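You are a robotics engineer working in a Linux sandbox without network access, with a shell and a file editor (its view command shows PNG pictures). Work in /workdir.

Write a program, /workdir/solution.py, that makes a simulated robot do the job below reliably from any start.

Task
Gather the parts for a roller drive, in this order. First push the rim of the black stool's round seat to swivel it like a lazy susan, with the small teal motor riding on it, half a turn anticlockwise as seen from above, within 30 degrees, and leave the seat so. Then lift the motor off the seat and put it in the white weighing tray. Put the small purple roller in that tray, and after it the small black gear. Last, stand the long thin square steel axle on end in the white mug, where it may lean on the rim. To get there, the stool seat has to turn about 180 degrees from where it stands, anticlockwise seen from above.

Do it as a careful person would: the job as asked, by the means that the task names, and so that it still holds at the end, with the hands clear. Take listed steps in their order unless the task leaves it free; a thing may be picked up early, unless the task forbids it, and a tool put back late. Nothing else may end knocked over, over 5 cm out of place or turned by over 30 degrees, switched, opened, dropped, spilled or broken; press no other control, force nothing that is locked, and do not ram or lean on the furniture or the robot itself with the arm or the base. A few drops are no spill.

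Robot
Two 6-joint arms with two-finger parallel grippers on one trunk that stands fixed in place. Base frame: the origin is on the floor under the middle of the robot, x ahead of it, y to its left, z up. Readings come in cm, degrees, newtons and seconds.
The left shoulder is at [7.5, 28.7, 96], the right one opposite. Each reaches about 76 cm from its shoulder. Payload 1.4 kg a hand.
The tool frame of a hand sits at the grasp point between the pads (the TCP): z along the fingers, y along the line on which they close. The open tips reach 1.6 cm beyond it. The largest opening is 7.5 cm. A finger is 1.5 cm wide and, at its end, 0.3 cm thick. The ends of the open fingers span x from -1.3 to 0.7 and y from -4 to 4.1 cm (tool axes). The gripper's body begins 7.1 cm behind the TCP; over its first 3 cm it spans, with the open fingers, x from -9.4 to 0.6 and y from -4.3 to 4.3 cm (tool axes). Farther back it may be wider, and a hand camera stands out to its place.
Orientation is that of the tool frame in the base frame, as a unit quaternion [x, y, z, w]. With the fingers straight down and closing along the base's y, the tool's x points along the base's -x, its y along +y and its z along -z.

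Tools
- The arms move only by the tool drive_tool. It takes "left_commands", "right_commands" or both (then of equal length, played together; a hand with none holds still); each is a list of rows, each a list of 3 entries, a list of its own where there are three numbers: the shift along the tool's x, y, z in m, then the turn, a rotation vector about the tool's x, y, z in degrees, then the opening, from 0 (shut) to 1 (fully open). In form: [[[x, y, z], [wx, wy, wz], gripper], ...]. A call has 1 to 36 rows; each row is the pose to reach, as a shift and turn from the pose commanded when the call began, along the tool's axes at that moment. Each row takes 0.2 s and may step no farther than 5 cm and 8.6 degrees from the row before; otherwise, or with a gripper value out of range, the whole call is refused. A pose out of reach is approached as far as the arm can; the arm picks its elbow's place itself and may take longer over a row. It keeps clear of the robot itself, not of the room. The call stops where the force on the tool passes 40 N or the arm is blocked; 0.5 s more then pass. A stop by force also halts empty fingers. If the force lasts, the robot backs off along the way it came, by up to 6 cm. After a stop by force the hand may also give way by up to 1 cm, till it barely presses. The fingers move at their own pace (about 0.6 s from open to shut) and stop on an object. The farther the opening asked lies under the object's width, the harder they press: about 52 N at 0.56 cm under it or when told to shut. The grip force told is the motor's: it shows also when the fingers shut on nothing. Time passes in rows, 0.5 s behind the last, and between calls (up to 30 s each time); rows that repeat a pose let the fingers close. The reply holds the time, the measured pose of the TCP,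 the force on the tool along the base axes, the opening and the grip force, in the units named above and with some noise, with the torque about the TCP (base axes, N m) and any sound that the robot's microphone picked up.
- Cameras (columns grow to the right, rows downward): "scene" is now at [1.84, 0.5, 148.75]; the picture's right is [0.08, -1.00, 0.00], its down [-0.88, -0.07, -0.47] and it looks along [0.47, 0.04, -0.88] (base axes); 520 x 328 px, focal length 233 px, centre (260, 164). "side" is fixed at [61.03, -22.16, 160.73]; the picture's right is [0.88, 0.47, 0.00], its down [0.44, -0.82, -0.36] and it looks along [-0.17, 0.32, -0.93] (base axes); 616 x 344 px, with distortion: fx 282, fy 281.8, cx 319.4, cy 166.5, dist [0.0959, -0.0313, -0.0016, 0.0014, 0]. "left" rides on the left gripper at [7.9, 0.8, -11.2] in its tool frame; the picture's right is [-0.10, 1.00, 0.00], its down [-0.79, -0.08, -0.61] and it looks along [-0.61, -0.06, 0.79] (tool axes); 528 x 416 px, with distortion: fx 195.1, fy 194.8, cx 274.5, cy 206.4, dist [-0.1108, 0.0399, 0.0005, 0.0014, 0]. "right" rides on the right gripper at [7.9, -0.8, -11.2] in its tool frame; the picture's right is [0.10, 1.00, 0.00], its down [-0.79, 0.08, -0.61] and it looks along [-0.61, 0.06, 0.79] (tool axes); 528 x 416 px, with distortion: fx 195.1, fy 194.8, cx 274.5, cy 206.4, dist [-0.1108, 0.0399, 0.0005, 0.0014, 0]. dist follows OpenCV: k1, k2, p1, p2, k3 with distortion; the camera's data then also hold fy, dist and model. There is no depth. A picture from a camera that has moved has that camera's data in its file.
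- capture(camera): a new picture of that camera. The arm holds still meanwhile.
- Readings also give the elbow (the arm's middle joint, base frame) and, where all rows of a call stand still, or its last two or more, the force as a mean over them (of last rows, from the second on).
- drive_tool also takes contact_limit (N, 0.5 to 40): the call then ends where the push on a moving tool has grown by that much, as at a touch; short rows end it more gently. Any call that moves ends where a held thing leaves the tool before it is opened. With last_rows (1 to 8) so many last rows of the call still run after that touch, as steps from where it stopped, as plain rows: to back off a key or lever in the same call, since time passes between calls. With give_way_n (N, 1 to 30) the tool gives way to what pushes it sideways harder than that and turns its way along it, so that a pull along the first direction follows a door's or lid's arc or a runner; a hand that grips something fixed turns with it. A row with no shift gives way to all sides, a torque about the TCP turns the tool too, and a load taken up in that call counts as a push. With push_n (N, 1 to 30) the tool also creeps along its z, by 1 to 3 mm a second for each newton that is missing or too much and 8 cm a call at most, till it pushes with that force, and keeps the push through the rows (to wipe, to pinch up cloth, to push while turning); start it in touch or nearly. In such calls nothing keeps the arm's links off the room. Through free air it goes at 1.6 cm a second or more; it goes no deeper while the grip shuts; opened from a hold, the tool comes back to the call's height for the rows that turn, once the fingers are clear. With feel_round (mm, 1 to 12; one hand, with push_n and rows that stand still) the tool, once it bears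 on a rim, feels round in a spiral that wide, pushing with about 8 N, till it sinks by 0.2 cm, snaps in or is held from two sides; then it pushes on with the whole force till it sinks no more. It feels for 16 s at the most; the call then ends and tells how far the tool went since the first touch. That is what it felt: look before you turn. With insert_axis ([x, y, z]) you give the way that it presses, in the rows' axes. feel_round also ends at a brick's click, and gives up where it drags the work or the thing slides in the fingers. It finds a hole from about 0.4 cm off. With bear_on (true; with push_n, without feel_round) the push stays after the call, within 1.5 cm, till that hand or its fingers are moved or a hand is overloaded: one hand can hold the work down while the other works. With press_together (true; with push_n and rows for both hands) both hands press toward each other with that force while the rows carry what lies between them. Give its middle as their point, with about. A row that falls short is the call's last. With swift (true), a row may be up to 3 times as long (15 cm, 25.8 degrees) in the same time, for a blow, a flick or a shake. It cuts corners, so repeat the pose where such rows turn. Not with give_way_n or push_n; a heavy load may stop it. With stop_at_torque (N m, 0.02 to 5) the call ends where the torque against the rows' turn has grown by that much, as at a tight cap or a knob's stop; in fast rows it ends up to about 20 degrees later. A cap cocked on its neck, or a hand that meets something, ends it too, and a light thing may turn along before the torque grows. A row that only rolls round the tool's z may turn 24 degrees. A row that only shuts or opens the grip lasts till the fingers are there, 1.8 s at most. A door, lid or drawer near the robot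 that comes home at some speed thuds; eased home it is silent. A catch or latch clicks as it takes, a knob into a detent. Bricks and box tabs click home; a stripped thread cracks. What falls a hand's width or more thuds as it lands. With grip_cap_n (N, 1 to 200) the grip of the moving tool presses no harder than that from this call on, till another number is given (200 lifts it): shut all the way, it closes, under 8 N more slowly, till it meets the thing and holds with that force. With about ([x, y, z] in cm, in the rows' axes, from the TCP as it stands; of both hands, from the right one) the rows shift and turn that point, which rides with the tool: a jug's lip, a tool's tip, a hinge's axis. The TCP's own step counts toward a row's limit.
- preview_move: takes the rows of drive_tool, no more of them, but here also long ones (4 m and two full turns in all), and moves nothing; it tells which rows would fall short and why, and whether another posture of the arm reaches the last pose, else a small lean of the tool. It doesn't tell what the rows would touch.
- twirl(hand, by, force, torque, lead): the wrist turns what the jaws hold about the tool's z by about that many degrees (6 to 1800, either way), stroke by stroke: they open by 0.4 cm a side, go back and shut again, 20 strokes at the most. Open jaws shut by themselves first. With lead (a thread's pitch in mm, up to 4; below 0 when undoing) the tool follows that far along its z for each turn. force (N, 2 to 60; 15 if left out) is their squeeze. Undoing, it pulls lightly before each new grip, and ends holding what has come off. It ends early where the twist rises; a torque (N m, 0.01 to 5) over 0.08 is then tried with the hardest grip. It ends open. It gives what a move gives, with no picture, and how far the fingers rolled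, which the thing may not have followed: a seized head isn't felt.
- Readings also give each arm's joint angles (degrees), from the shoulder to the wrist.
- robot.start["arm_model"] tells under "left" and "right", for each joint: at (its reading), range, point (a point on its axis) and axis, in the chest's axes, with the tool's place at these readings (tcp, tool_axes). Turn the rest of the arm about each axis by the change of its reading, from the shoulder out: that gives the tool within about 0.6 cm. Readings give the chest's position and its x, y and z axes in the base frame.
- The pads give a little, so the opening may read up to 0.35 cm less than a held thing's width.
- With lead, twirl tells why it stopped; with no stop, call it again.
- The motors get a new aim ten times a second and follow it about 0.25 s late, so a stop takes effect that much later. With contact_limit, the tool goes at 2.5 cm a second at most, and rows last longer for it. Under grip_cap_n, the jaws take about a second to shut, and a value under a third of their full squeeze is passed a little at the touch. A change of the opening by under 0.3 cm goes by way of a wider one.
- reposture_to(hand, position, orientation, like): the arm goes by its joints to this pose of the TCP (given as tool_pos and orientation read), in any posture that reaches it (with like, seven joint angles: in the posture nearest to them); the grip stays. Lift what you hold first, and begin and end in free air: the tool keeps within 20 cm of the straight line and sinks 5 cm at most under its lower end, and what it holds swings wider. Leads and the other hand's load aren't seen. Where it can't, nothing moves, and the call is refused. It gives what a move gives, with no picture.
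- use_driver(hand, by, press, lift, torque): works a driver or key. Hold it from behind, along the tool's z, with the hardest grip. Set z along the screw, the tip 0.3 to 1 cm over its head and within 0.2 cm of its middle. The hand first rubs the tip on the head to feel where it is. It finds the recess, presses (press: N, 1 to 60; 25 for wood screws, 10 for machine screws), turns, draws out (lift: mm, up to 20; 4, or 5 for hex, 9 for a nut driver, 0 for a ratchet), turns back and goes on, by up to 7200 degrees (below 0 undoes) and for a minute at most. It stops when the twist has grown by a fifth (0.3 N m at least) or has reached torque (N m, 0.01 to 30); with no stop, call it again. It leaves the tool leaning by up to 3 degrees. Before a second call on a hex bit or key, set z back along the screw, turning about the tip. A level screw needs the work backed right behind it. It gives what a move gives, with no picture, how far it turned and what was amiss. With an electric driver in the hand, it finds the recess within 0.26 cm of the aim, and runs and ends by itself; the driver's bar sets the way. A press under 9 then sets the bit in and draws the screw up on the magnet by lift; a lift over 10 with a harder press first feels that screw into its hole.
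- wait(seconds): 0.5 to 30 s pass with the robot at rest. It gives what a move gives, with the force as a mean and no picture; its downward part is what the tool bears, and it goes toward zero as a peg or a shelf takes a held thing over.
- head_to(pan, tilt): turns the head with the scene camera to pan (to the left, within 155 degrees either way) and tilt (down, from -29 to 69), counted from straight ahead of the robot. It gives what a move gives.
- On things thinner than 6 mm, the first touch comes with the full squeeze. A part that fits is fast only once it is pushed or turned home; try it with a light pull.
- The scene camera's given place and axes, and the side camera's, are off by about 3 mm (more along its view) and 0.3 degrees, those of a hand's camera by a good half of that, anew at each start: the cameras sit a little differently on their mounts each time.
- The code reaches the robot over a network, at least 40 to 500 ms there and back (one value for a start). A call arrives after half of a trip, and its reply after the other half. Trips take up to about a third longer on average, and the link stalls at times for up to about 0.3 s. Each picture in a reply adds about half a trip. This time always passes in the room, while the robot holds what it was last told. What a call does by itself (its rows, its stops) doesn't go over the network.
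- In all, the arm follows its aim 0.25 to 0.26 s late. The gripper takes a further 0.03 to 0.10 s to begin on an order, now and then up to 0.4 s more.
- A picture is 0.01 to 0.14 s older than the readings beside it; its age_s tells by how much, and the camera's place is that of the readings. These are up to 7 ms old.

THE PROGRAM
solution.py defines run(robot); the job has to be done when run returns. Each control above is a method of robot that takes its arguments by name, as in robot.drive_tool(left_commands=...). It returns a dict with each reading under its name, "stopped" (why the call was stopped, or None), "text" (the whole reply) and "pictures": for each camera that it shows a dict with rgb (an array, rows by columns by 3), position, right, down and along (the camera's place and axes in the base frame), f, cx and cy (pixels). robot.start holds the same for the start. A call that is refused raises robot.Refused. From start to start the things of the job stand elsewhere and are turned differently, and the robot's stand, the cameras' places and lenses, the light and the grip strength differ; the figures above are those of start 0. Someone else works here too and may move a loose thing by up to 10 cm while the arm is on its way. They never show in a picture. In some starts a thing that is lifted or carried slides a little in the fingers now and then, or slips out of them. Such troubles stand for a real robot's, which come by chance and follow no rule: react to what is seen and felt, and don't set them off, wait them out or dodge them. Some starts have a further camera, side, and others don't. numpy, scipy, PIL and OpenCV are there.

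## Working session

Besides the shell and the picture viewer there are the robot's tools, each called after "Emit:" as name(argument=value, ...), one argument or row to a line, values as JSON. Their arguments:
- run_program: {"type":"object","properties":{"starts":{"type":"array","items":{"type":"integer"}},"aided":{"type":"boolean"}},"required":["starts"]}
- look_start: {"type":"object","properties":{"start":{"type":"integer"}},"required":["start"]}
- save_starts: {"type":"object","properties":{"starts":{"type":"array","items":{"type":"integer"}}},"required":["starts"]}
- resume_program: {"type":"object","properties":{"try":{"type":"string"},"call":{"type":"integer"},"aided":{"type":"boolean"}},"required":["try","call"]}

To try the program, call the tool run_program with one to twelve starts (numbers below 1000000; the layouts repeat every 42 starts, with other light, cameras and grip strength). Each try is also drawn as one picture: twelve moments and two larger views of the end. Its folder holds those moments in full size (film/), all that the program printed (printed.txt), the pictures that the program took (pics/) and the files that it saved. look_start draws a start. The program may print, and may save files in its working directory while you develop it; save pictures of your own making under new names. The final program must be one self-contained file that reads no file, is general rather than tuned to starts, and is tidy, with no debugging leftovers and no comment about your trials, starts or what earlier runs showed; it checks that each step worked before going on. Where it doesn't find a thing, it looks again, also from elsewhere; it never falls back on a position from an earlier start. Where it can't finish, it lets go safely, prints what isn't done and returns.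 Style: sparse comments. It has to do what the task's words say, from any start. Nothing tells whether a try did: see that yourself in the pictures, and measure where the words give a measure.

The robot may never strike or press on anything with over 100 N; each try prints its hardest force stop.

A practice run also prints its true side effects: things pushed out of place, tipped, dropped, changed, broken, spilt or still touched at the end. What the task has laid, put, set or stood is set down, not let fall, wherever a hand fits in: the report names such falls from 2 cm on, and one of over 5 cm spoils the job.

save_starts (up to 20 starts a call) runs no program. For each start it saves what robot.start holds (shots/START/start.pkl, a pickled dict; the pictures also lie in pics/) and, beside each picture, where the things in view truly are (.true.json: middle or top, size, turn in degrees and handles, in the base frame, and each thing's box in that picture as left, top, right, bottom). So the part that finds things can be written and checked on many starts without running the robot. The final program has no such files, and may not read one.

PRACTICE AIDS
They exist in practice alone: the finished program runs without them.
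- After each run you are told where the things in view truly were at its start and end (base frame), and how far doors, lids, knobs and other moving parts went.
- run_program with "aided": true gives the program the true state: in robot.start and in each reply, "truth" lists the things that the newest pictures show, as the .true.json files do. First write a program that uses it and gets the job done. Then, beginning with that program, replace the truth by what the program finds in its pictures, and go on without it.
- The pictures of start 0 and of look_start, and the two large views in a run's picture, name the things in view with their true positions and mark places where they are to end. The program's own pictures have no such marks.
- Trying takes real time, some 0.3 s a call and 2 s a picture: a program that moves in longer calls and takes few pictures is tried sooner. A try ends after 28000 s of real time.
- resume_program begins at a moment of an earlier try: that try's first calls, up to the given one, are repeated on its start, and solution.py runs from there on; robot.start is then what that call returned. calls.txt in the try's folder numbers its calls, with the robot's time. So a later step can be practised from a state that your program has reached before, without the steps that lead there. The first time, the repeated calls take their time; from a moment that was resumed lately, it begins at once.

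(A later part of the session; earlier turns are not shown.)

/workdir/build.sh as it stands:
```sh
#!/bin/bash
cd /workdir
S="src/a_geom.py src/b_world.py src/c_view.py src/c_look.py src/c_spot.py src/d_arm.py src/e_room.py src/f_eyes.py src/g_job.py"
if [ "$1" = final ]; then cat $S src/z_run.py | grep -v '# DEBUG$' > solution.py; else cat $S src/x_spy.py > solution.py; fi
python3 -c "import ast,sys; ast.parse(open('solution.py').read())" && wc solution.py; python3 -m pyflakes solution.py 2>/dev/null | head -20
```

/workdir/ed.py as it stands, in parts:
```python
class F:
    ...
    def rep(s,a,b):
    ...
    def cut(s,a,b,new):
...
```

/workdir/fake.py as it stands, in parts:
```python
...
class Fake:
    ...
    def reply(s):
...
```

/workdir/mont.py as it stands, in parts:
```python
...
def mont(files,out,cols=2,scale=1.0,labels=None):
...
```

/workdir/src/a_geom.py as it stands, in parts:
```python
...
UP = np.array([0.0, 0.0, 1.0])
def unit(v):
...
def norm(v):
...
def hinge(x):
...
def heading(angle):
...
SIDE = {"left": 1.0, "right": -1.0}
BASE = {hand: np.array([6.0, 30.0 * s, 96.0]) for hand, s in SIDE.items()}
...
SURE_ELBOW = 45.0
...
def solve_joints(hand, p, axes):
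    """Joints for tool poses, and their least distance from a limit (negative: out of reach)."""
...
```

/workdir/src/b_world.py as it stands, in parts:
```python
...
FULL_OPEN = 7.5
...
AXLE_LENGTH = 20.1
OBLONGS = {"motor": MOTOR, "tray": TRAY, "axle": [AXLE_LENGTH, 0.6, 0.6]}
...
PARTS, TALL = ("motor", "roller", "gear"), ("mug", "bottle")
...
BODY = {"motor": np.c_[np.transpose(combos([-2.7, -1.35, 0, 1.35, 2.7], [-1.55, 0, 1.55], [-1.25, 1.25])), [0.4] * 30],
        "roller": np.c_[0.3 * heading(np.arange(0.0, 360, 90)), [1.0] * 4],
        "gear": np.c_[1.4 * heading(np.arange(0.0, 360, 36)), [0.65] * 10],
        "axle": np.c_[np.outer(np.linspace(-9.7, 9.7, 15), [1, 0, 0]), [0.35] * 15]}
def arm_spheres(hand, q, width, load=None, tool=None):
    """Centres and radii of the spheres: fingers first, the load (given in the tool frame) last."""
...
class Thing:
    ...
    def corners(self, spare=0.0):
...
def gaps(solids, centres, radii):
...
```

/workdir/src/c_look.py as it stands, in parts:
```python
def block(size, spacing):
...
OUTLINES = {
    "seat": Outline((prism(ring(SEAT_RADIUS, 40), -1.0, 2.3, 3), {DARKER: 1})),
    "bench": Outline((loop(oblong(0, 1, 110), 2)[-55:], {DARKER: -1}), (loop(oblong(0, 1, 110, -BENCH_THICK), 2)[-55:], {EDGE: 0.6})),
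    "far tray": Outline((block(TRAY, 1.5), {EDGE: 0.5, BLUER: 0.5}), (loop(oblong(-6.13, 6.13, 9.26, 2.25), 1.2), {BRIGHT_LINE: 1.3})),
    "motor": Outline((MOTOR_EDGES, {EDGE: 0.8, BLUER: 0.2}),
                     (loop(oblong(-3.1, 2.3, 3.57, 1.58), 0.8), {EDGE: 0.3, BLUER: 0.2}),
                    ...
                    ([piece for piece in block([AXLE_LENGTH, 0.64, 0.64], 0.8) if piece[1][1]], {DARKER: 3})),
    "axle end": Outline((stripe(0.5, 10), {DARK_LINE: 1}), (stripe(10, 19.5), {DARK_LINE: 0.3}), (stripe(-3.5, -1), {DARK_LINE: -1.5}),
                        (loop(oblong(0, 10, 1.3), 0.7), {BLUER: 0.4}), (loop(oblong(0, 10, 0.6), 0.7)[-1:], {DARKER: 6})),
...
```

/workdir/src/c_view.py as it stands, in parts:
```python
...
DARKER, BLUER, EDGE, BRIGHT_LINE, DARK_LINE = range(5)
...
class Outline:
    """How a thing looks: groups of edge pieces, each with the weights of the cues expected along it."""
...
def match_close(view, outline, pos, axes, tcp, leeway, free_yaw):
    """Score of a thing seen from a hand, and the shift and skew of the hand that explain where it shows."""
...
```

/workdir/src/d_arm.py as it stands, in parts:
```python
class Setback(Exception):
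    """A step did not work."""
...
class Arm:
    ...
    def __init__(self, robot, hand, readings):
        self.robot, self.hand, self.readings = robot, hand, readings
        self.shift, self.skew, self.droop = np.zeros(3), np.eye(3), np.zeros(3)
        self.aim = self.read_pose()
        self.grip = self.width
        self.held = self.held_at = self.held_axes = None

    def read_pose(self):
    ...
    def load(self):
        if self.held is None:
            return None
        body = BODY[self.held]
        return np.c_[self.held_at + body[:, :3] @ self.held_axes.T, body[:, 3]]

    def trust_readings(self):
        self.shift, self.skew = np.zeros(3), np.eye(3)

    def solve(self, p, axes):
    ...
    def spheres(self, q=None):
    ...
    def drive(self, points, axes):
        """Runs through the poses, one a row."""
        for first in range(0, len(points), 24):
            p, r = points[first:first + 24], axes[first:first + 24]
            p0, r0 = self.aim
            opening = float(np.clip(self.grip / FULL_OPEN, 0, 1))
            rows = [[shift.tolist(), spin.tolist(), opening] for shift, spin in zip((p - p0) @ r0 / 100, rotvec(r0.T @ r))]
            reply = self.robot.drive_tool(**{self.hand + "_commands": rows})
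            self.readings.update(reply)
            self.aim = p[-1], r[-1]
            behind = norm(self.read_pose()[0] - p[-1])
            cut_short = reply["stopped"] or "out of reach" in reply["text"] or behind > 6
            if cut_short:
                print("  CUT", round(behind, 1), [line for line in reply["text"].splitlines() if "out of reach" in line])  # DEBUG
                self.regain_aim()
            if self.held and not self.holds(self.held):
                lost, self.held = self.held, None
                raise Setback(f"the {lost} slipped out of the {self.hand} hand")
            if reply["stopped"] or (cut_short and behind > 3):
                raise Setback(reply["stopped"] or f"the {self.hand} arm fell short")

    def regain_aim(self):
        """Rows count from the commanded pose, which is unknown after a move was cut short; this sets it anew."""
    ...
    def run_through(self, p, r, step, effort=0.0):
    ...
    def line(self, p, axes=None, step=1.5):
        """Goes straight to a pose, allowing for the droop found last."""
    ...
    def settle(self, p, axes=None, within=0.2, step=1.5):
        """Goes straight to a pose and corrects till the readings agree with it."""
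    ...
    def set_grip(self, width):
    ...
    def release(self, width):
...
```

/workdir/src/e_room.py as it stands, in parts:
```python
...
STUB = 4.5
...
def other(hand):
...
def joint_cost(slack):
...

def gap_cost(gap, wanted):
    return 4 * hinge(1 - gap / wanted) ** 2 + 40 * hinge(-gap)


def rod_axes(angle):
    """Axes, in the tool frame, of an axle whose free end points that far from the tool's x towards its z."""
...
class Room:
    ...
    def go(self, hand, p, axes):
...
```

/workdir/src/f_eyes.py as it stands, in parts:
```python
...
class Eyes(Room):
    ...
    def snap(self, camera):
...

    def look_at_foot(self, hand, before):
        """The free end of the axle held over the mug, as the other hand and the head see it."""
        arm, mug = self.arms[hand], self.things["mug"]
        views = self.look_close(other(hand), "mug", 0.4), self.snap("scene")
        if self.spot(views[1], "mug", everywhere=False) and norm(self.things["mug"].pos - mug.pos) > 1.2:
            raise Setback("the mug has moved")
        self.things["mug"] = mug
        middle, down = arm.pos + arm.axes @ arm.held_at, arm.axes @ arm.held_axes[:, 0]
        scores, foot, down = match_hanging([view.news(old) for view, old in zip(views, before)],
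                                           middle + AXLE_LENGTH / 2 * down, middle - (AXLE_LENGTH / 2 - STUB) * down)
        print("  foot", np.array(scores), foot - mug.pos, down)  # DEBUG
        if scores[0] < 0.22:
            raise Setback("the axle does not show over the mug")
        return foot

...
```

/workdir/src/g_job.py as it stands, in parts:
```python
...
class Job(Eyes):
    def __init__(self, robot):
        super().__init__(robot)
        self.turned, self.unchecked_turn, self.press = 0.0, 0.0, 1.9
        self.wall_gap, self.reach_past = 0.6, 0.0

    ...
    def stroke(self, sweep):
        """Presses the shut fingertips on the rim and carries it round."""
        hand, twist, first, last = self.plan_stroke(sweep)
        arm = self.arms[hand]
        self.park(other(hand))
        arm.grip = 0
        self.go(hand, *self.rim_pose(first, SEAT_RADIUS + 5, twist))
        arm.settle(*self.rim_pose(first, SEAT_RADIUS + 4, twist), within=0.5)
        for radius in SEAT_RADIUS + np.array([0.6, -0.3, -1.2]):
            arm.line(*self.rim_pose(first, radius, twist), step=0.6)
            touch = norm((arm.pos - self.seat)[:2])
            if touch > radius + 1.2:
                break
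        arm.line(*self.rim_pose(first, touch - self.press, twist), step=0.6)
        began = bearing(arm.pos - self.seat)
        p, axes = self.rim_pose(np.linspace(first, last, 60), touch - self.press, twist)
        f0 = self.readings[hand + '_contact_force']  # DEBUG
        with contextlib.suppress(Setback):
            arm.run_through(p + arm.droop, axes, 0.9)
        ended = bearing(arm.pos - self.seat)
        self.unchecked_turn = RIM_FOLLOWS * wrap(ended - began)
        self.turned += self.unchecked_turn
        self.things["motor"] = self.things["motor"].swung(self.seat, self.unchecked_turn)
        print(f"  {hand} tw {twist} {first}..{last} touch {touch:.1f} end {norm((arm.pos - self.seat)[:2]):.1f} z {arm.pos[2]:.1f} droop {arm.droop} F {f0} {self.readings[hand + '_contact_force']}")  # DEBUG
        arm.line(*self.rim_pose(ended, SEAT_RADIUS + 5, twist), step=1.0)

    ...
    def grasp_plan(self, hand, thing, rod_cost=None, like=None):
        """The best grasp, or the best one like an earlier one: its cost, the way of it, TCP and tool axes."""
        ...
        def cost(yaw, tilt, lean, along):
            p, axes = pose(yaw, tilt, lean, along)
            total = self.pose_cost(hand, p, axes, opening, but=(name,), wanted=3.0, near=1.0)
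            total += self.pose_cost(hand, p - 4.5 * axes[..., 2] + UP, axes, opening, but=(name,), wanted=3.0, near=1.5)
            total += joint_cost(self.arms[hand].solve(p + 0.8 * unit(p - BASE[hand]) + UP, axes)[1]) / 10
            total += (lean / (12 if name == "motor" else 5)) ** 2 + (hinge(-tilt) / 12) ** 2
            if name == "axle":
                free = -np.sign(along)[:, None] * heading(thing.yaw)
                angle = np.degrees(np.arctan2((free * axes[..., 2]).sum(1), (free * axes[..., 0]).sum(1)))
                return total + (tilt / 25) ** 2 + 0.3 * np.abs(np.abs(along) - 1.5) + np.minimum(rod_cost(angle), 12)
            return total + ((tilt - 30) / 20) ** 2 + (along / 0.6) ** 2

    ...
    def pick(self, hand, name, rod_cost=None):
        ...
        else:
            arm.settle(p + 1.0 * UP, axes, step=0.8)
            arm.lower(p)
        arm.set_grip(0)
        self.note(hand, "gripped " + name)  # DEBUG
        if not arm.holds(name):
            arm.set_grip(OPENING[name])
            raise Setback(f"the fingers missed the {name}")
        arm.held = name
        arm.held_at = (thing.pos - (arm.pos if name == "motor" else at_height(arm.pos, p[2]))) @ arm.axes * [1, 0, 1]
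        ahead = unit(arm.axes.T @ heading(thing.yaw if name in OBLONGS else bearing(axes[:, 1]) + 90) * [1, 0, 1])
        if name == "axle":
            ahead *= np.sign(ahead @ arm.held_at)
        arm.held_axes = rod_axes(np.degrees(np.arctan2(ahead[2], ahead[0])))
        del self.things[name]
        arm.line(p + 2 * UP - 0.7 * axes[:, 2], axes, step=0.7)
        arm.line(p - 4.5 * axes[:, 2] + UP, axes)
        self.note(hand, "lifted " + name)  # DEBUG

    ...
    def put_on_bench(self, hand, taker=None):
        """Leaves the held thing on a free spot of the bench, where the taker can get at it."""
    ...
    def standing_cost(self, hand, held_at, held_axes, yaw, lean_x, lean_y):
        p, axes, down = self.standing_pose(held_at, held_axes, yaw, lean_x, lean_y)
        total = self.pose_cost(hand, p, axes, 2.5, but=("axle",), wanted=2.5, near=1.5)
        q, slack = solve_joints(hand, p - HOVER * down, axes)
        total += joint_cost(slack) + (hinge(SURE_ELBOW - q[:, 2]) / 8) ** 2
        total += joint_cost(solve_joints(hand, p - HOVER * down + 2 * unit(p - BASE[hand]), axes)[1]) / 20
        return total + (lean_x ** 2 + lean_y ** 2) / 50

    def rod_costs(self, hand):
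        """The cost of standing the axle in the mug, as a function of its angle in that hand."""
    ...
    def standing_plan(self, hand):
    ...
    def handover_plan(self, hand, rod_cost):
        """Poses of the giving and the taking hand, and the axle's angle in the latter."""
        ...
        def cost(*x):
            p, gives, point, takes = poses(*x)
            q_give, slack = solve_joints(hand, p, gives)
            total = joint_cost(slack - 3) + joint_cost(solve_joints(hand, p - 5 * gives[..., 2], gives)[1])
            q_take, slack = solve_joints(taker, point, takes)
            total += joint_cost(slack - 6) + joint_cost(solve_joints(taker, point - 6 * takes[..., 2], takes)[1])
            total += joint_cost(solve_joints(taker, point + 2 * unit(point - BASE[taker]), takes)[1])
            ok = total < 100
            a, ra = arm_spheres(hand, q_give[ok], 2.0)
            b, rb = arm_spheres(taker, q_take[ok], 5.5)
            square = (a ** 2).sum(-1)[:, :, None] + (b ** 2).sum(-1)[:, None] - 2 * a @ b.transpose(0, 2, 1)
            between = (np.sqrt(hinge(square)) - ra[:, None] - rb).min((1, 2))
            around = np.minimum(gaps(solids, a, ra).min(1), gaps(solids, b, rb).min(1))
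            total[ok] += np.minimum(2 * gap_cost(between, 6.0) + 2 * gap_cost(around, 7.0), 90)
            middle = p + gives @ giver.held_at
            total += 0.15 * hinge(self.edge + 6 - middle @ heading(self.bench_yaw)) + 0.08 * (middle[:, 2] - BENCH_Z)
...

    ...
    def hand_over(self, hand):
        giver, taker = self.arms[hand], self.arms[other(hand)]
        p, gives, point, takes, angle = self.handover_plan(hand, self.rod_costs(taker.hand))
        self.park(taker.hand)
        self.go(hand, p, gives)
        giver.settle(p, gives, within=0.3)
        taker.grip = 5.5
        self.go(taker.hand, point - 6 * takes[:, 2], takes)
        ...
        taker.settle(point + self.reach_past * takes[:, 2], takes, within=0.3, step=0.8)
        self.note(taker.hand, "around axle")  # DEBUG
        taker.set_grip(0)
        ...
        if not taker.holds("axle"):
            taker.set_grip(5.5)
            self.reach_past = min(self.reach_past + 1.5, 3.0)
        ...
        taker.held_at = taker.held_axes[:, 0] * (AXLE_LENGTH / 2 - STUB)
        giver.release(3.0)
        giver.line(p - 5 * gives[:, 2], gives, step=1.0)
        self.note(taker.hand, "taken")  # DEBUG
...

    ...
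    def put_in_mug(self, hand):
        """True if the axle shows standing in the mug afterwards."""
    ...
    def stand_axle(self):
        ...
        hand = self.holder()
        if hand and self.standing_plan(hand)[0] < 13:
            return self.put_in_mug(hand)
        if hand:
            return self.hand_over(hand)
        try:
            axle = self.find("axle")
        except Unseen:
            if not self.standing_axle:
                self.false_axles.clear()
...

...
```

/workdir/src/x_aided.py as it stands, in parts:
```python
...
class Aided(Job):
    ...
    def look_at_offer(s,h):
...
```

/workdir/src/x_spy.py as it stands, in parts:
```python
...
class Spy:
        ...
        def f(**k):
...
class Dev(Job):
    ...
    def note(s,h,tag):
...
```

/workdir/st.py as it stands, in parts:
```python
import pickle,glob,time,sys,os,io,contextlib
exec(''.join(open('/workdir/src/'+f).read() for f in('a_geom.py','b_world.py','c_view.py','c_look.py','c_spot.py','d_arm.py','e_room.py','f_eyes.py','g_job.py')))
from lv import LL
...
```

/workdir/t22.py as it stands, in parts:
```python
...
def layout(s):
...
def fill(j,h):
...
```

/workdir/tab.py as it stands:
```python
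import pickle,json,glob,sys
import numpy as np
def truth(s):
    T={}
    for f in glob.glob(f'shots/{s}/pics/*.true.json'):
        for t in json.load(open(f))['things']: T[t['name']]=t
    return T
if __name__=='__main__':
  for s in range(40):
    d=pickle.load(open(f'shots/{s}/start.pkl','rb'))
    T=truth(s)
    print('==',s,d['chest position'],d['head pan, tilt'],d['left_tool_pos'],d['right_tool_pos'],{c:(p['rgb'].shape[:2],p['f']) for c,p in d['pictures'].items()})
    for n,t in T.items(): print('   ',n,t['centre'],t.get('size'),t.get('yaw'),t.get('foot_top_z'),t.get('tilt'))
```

View /workdir/v/m.png

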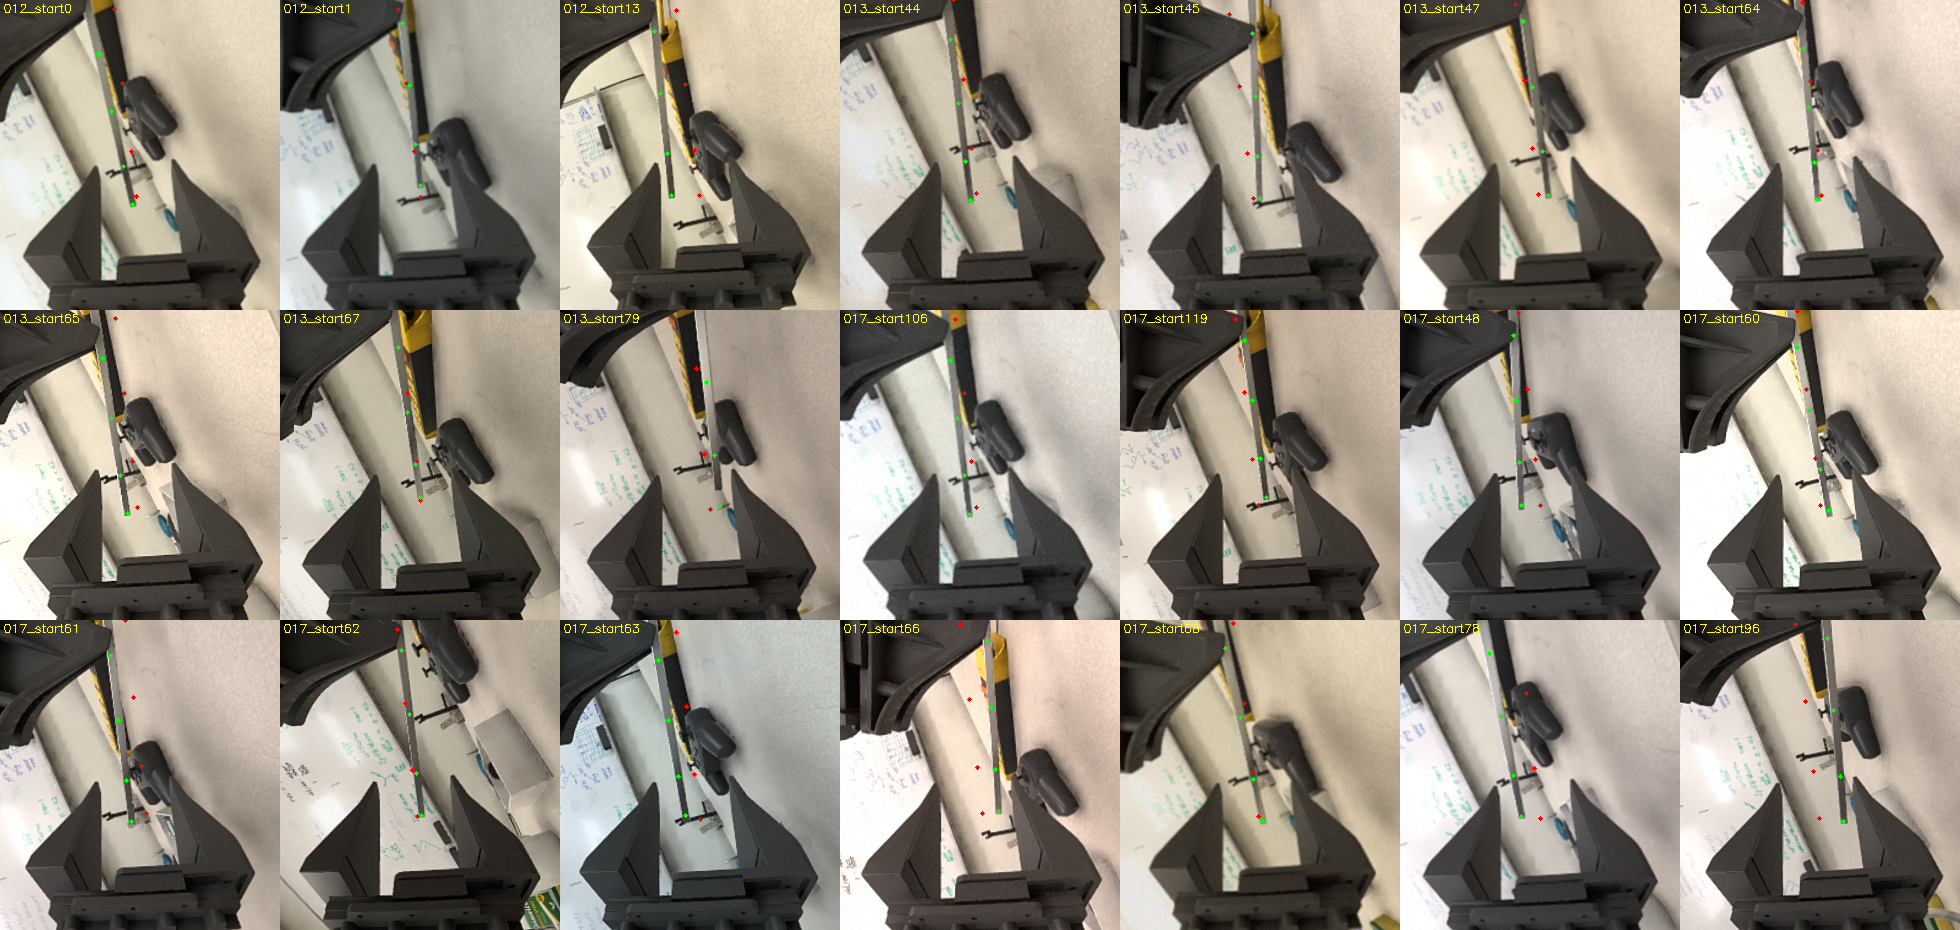

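```bash
cd /workdir && rm -rf src_bak3 && cp -r src src_bak3 && cat > e5.py <<'E'
from ed import F
with F('c_look.py') as f:
    f.rep('''    "axle end":''','''    "held axle": Outline((block(OBLONGS["axle"], 0.7), {EDGE: 1})),
    "axle end":''')
with F('d_arm.py') as f:
    f.rep('''        self.held = self.held_at = self.held_axes = None
''','''        self.take(None, None, None)

    def take(self, name, middle, axes):
        self.held, self.held_at, self.held_axes, self.tries = name, middle, axes, 0
''')
    f.rep('''        body = BODY[self.held]
        return np.c_[self.held_at + body[:, :3] @ self.held_axes.T, body[:, 3]]
''','''        body = BODY[self.held]
        centres = self.held_at + body[:, :3] @ self.held_axes.T
        sway = 0.12 * norm(centres) * (self.held == "axle")
        return np.c_[centres, body[:, 3] + sway]
''')
    f.cut('''            cut_short = reply["stopped"] or''','''            if self.held and not''','''            cut_short = "out of reach" in reply["text"] or behind > 6
            if reply["stopped"]:
                self.aim = self.read_pose()
            elif cut_short:
                print("  CUT", round(behind, 1), [line for line in reply["text"].splitlines() if "out of reach" in line])  # DEBUG
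                self.regain_aim()
''')
with F('e_room.py') as f:
    f.rep('''def gap_cost(''','''def stretch_cost(q, wanted=SURE_ELBOW):
    return (hinge(wanted - q[..., 2]) / 8) ** 2


def gap_cost(''')
    f.rep('''(hinge(SURE_ELBOW - q[:, 2]) / 8) ** 2''','stretch_cost(q)')
with F('f_eyes.py') as f:
    f.rep('''    def look_at_foot(''','''    def look_at_offer(self, hand):
        """Where this hand, going by its camera, has to take the axle that the other one holds out."""
        giver, view = self.arms[other(hand)], self.snap(hand)
        middle, axes = giver.pos + giver.axes @ giver.held_at, giver.axes @ giver.held_axes
        point = middle + axes[:, 0] * (AXLE_LENGTH / 2 - STUB)
        score, shift, skew = match_close(view, OUTLINES["held axle"], middle, axes, point, np.full(3, 1.6), 0)
        print(f"  offer {score:.2f} {-shift @ self.arms[hand].axes}")  # DEBUG
        if score < 0.42:
            raise Setback("the axle does not show between the hands")
        return view.pos + unit(point - skew.T @ shift - view.pos) * norm(point - view.pos)

    def look_at_foot(''')
with F('g_job.py') as f:
    f.rep('self.reach_past = 0.6, 0.0','self.reach_past = 0.6, 0.8')
    f.rep('''        with contextlib.suppress(Setback):
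            arm.run_through(p + arm.droop, axes, 0.9)
''','''        try:
            arm.run_through(p + arm.droop, axes, 0.9)
        except Setback:
            self.press = max(self.press - 0.5, 1.0)
''')
    f.rep('''            total += joint_cost(self.arms[hand].solve(p + 0.8 * unit(p - BASE[hand]) + UP, axes)[1]) / 10
''','''            q, slack = self.arms[hand].solve(p + 0.8 * unit(p - BASE[hand]) + UP, axes)
            total += joint_cost(slack) / 10 + stretch_cost(q)
''')
    f.rep('''        arm.held = name
        arm.held_at = (thing.pos''','''        middle = (thing.pos''')
    f.rep('''np.sign(ahead @ arm.held_at)
        arm.held_axes = rod_axes(np.degrees(np.arctan2(ahead[2], ahead[0])))
''','''np.sign(ahead @ middle)
        arm.take(name, middle, rod_axes(np.degrees(np.arctan2(ahead[2], ahead[0]))))
''')
    f.rep('''        arm.line(p - 4.5 * axes[:, 2] + UP, axes)
        self.note(hand, "lifted''','''        arm.line(p - 4.5 * axes[:, 2] + UP * (7 if name == "axle" else 1), axes)
        self.note(hand, "lifted''')
    f.rep('joint_cost(slack) + (hinge(SURE_ELBOW - q[:, 2]) / 8) ** 2','joint_cost(slack) + stretch_cost(q)')
    f.rep('''            ok = total < 100
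            a, ra = arm_spheres(hand, q_give[ok], 2.0)
            b, rb = arm_spheres(taker, q_take[ok], 5.5)
''','''            total += stretch_cost(q_give, 55) + stretch_cost(q_take, 55)
            ok = total < 100
            a, ra = arm_spheres(hand, q_give[ok], 2.0)
            b, rb = arm_spheres(taker, q_take[ok], FULL_OPEN)
''')
    f.rep('''gaps(solids, a, ra).min(1), gaps''','''gaps(solids, *giver.spheres(q_give[ok])).min(1), gaps''')
    f.rep('''        giver, taker = self.arms[hand], self.arms[other(hand)]
''','''        giver, taker = self.arms[hand], self.arms[other(hand)]
        giver.trust_readings()
''')
    f.cut('''        giver.settle(p, gives, within=0.3)''','''        self.note(taker.hand, "around''','''        taker.grip = FULL_OPEN
        point += giver.pos - p
        self.go(taker.hand, point - 6 * takes[:, 2], takes)
        for back in (4, -self.reach_past):
            self.note(taker.hand, "offer axle")  # DEBUG
            taker.settle(self.look_at_offer(taker.hand) - back * takes[:, 2], takes, within=0.5, step=0.8)
''')
    f.cut('''            taker.set_grip(5.5)''','''        giver.release(3.0)''','''            taker.set_grip(FULL_OPEN)
            taker.line(taker.pos - 7 * takes[:, 2], takes)
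            self.reach_past = min(self.reach_past + 1.2, 3.2)
            raise Setback("the fingers missed the axle")
        taker.take("axle", rod_axes(angle)[:, 0] * (AXLE_LENGTH / 2 - STUB) - [0, 0, 0.8], rod_axes(angle))
''')
    f.rep('''        if hand and self.standing_plan(hand)[0] < 13:
            return self.put_in_mug(hand)
        if hand:
            return self.hand_over(hand)
''','''        if hand:
            self.arms[hand].tries += 1
            if self.arms[hand].tries > 3:
                return self.put_on_bench(hand)
            return self.put_in_mug(hand) if self.standing_plan(hand)[0] < 13 else self.hand_over(hand)
''')
E
python3 e5.py && cat > t26.py <<'E'
from t22 import *
for s in map(int,sys.argv[1:]):
    j=layout(s); t=time.time()
    for h in SIDE: j.readings[h+'_joint angles']=[-45,-10,0,95,80,90,0]
    rc={h:j.rod_costs(h) for h in SIDE}; ax=j.things['axle']
    G={h:j.grasp_plan(h,ax,rc[h]) for h in SIDE}; h=min(SIDE,key=lambda h:G[h][0]); c,way,p,axes=G[h]; a=j.arms[h]
    mid=(ax.pos-p)@axes*[1,0,1]; ah=unit(axes.T@heading(ax.yaw)*[1,0,1]); ah*=np.sign(ah@mid)
    a.take('axle',mid,rod_axes(np.degrees(np.arctan2(ah[2],ah[0])))); del j.things['axle']; j.readings[h+'_gripper_width']=0.5; a.grip=0
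    out=f"{s} {h} c {c:.1f} tilt {way[1]:.0f} e {a.solve(p,axes)[0][2]:.0f} lift {a.solve(p-4.5*axes[:,2]+7*UP,axes)[1]:.0f}"
    st=j.standing_plan(h)[0]
    if st>=13:
        with contextlib.redirect_stdout(io.StringIO()) as f: P,g,pt,tk,ang=j.handover_plan(h,rc[other(h)])
        out+=f" {f.getvalue()[:66]} e {solve_joints(h,P,g)[0][2]:.0f} {solve_joints(other(h),pt,tk)[0][2]:.0f} over {(P+g@mid)@heading(j.bench_yaw)-j.edge:.1f} stand"
        for r in (0,0.8):
            j.arms[other(h)].take('axle',rod_axes(ang)[:,0]*5.55-[0,0,r],rod_axes(ang)); out+=f" {j.standing_plan(other(h))[0]:.1f}"
    else: out+=f" direct {st:.1f}"
    print(out,flush=True)
E
(python3 t26.py $(seq 0 20) > o1.txt & python3 t26.py $(seq 21 41) > o2.txt; wait); cat o1.txt o2.txt
```

```text
0 right c 12.9 tilt 24 e 51 lift 35 handover [ 61. -11.  86.  49. -16.  27.   1.  15.] 0.8295421183485 e 59 57 over 7.8 stand 0.0 0.0
1 right c 13.1 tilt 26 e 50 lift 39 handover [ 60.  -4.  85.  45. -12.  40.   1.  16.] 0.7834366134994 e 56 55 over 6.8 stand 0.0 0.0
2 right c 14.3 tilt 38 e 50 lift 56 handover [ 62.  -3.  87.  80. -20.  -4.   1.  10.] 0.9435391285829 e 64 94 over 6.4 stand 0.0 0.0
3 right c 12.9 tilt 24 e 51 lift 35 handover [ 61.  -8.  85.  45. -13.  28.   1.  15.] 0.7944755115875 e 65 58 over 7.6 stand 0.0 0.0
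4 right c 14.0 tilt 35 e 50 lift 53 handover [ 62.  -9.  86.  78. -19.  -1.   1.  14.] 0.8685109201167 e 56 83 over 6.2 stand 0.0 0.0
5 right c 14.3 tilt 38 e 50 lift 56 handover [ 62.  -6.  86.  77. -18.   3.   1.  15.] 0.8519811584856 e 55 88 over 6.1 stand 0.0 0.0
6 right c 12.9 tilt 24 e 51 lift 35 handover [ 61.  -4.  85.  42. -12.  34.   1.  14.] 0.7919276524668 e 65 59 over 7.1 stand 0.0 0.0
7 right c 12.9 tilt 24 e 51 lift 35 handover [ 60. -13.  86.  49. -15.  29.   1.  14.] 0.8297353814639 e 58 55 over 6.7 stand 0.0 0.0
8 right c 12.9 tilt 24 e 51 lift 35 direct 6.3
9 right c 13.1 tilt 26 e 50 lift 39 handover [ 59. -12.  85.  52. -13.  30.   1.  16.] 0.7949829497080 e 55 62 over 6.2 stand 0.0 0.0
10 right c 13.1 tilt 26 e 50 lift 39 handover [ 59. -15.  85.  54. -14.  23.   1.  14.] 0.8122416068916 e 59 61 over 6.6 stand 0.0 0.0
11 right c 12.9 tilt 24 e 51 lift 35 handover [ 59. -15.  86.  56. -15.  23.   1.  16.] 0.8196891832850 e 57 63 over 6.1 stand 0.0 0.0
12 right c 13.8 tilt 33 e 50 lift 51 direct 10.5
13 right c 13.1 tilt 26 e 50 lift 39 handover [ 60.   7.  85.  39. -11.  50.   1.  13.] 2.0519614993177 e 62 55 over 6.1 stand 0.5 0.7
14 right c 1.1 tilt 10 e 50 lift 16 direct 0.3
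15 right c 12.9 tilt 24 e 51 lift 35 handover [ 59.  -9.  85.  47. -13.  30.   1.  15.] 0.7946752702456 e 64 65 over 6.0 stand 0.0 0.0
16 right c 12.9 tilt 24 e 51 lift 35 handover [ 59. -12.  85.  55. -13.  22.   1.  15.] 0.7972590815007 e 61 72 over 6.1 stand 0.0 0.0
17 right c 12.9 tilt 24 e 51 lift 35 handover [ 61.  -9.  86.  48. -16.  32.   1.  15.] 0.8369631093586 e 55 57 over 7.4 stand 0.0 0.0
18 right c 12.9 tilt 24 e 51 lift 35 handover [ 61.  -7.  85.  41. -13.  30.   1.  15.] 0.7935443788377 e 74 56 over 6.8 stand 0.0 0.0
19 right c 12.9 tilt 24 e 51 lift 35 handover [ 61. -10.  85.  46. -13.  29.   1.  15.] 0.7960419893582 e 61 55 over 7.3 stand 0.0 0.0
20 right c 13.8 tilt 33 e 50 lift 51 handover [ 62. -12.  86.  76. -18.   0.   1.  16.] 0.8637600110207 e 57 77 over 6.0 stand 0.0 0.0
21 right c 12.9 tilt 24 e 51 lift 35 handover [ 59. -15.  85.  52. -14.  25.   1.  15.] 0.8061806576655 e 58 59 over 6.3 stand 0.0 0.0
22 right c 14.3 tilt 38 e 50 lift 56 handover [ 62.  -4.  86.  76. -17.   4.   1.  15.] 0.8429017313613 e 55 91 over 6.0 stand 0.0 0.0
23 right c 13.8 tilt 33 e 50 lift 51 handover [ 62.  -7.  86.  76. -18.   1.   1.  15.] 0.8636043919553 e 60 86 over 6.0 stand 0.0 0.0
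24 right c 13.1 tilt 26 e 50 lift 39 handover [ 60.   3.  85.  39. -14.  50.   1.  10.] 0.8587498601937 e 69 57 over 6.0 stand 0.0 0.0
25 right c 12.9 tilt 24 e 51 lift 35 handover [ 59. -15.  85.  46. -13.  31.   1.  -0.] 1.3599581767769 e 61 59 over 6.0 stand 0.0 0.0
26 right c 12.9 tilt 24 e 51 lift 35 handover [ 60.  -3.  85.  38. -13.  38.   1.  10.] 0.8466936582976 e 72 60 over 6.4 stand 0.0 0.0
27 right c 14.0 tilt 35 e 50 lift 53 direct 10.0
28 right c 13.1 tilt 26 e 50 lift 39 handover [ 59. -10.  85.  47. -12.  35.   1.  14.] 0.7932422024098 e 61 57 over 6.0 stand 0.0 0.0
29 right c 12.9 tilt 24 e 51 lift 35 handover [ 59. -16.  85.  60. -13.  17.   1.  15.] 0.8013515753431 e 56 67 over 6.7 stand 0.0 0.0
30 right c 12.9 tilt 24 e 51 lift 35 handover [ 58. -17.  85.  60. -13.  16.   1.  15.] 0.7997545429030 e 61 69 over 6.1 stand 0.0 0.0
31 right c 13.1 tilt 26 e 50 lift 39 handover [ 59.  -9.  85.  50. -13.  27.   1.  14.] 0.7970808191806 e 66 71 over 6.3 stand 0.0 0.0
32 right c 13.1 tilt 26 e 50 lift 39 handover [ 60.  -5.  85.  46. -12.  39.   1.  15.] 0.7858537475386 e 55 56 over 6.7 stand 0.0 0.0
33 right c 12.9 tilt 24 e 51 lift 35 handover [ 59. -16.  85.  56. -14.  22.   1.  15.] 0.8087847587372 e 57 63 over 6.1 stand 0.0 0.0
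34 right c 1.5 tilt 10 e 93 lift 37 direct 0.7
35 right c 13.1 tilt 26 e 50 lift 39 handover [ 61. -10.  85.  48. -13.  24.   1.  15.] 0.7965265038319 e 67 60 over 8.0 stand 0.0 0.0
36 right c 14.0 tilt 35 e 50 lift 53 handover [ 62.  -9.  87.  78. -19.  -0.   1.  15.] 0.8708696885927 e 57 84 over 6.1 stand 0.0 0.0
37 right c 14.3 tilt 38 e 50 lift 56 handover [ 62. -11.  86.  76. -18.   2.   1.  14.] 0.8603301214979 e 55 79 over 6.0 stand 0.0 0.0
38 right c 13.8 tilt 33 e 50 lift 51 handover [ 62. -12.  88.  78. -23.  -1.   1.  13.] 0.9351337744118 e 56 76 over 6.2 stand 0.0 0.0
39 right c 0.8 tilt 11 e 50 lift 17 direct 0.0
40 right c 12.9 tilt 24 e 51 lift 35 handover [ 59. -16.  86.  52. -17.  27.   1.  14.] 0.8474334251171 e 59 56 over 6.0 stand 0.0 0.0
41 right c 13.1 tilt 26 e 50 lift 39 handover [ 60.  -4.  85.  45. -12.  39.   1.  14.] 0.7868267486237 e 60 59 over 6.4 stand 0.0 0.0
```

```bash
cd /workdir && ./build.sh && cat > t27.py <<'E'
from t22 import *
def draw(j):
    im=np.full((220,260,3),255,np.uint8); tr=j.things['tray']
    def px(p): d=(p-tr.pos)[...,:2]; return np.stack([130-13*d[...,1],110-13*d[...,0]],-1).astype(np.int32)
    cv2.polylines(im,[cv2.convexHull(px(tr.corners()))],True,(0,0,0),2)
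    for n,c in zip(PARTS,((150,150,0),(200,0,200),(0,0,0))): cv2.polylines(im,[cv2.convexHull(px(j.things[n].corners()))],True,c,2)
    h=min(SIDE,key=lambda h:norm((tr.pos-BASE[h])[:2])); cv2.line(im,tuple(px(tr.pos+7*unit(BASE[h]-tr.pos)).tolist()),tuple(px(BASE[h]).tolist()),(0,0,255),1)
    return im
ims=[];lab=[]
for s in map(int,sys.argv[1:]):
    j=layout(s); tr=j.things['tray']; h=min(SIDE,key=lambda h:norm((tr.pos-BASE[h])[:2]))
    print(s,h,f"d {norm((tr.pos-BASE[h])[:2]):.1f} {norm((tr.pos-BASE[other(h)])[:2]):.1f}",fill(j,h),flush=True); ims.append(draw(j)); lab.append(str(s))
mont(ims,'v/m.png',5,1.0,lab)
E
python3 t27.py 26 35 22 12 23 36 27 13 20 5
```

```text
 1901 11325 93479 solution.py
26 left d 75.8 78.7  25.8 f2.8 p22 r  -9 e31 |  26.3 f3.0 p29 r -17 e31 |  34.8 f4.2 p21 r  16 e30
35 left d 75.5 86.3  30.7 f3.1 p19 r -29 e29 |  27.2 f2.9 p27 r -16 e31 |  28.4 f4.0 p20 r  32 e29
22 left d 75.3 81.9  24.6 f1.6 p26 r   5 e31 |  32.2 f3.6 p27 r  13 e32 |  35.5 f4.1 p30 r -14 e32
12 left d 75.3 81.1  24.5 f2.6 p20 r -25 e30 |  26.6 f3.3 p34 r -11 e31 |  22.8 f3.2 p28 r  25 e31
23 left d 75.2 75.6  21.6 f1.7 p26 r  -1 e33 |  29.6 f3.1 p31 r   9 e36 |  34.9 f4.1 p21 r   4 e30
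36 left d 75.1 80.8  23.6 f2.8 p22 r -20 e31 |  22.3 f3.1 p29 r -18 e32 |  33.5 f4.2 p20 r  12 e30
27 left d 74.5 79.1  43.8 f4.2 p15 r  39 e30 |  34.1 f3.9 p26 r -39 e31 |  44.6 f4.5 p27 r  11 e31
13 left d 74.3 79.7  13.7 f1.7 p28 r -20 e32 |  16.9 f2.8 p35 r  19 e34 |  24.9 f3.7 p23 r  10 e31
20 left d 73.9 73.9  12.8 f1.9 p25 r  20 e32 |  15.8 f3.0 p35 r  -7 e36 |  15.1 f2.9 p26 r -25 e31
5 left d 73.9 88.2  20.9 f2.4 p23 r  14 e31 |  28.1 f3.7 p22 r -10 e31 |  30.2 f3.2 p25 r -21 e29
```

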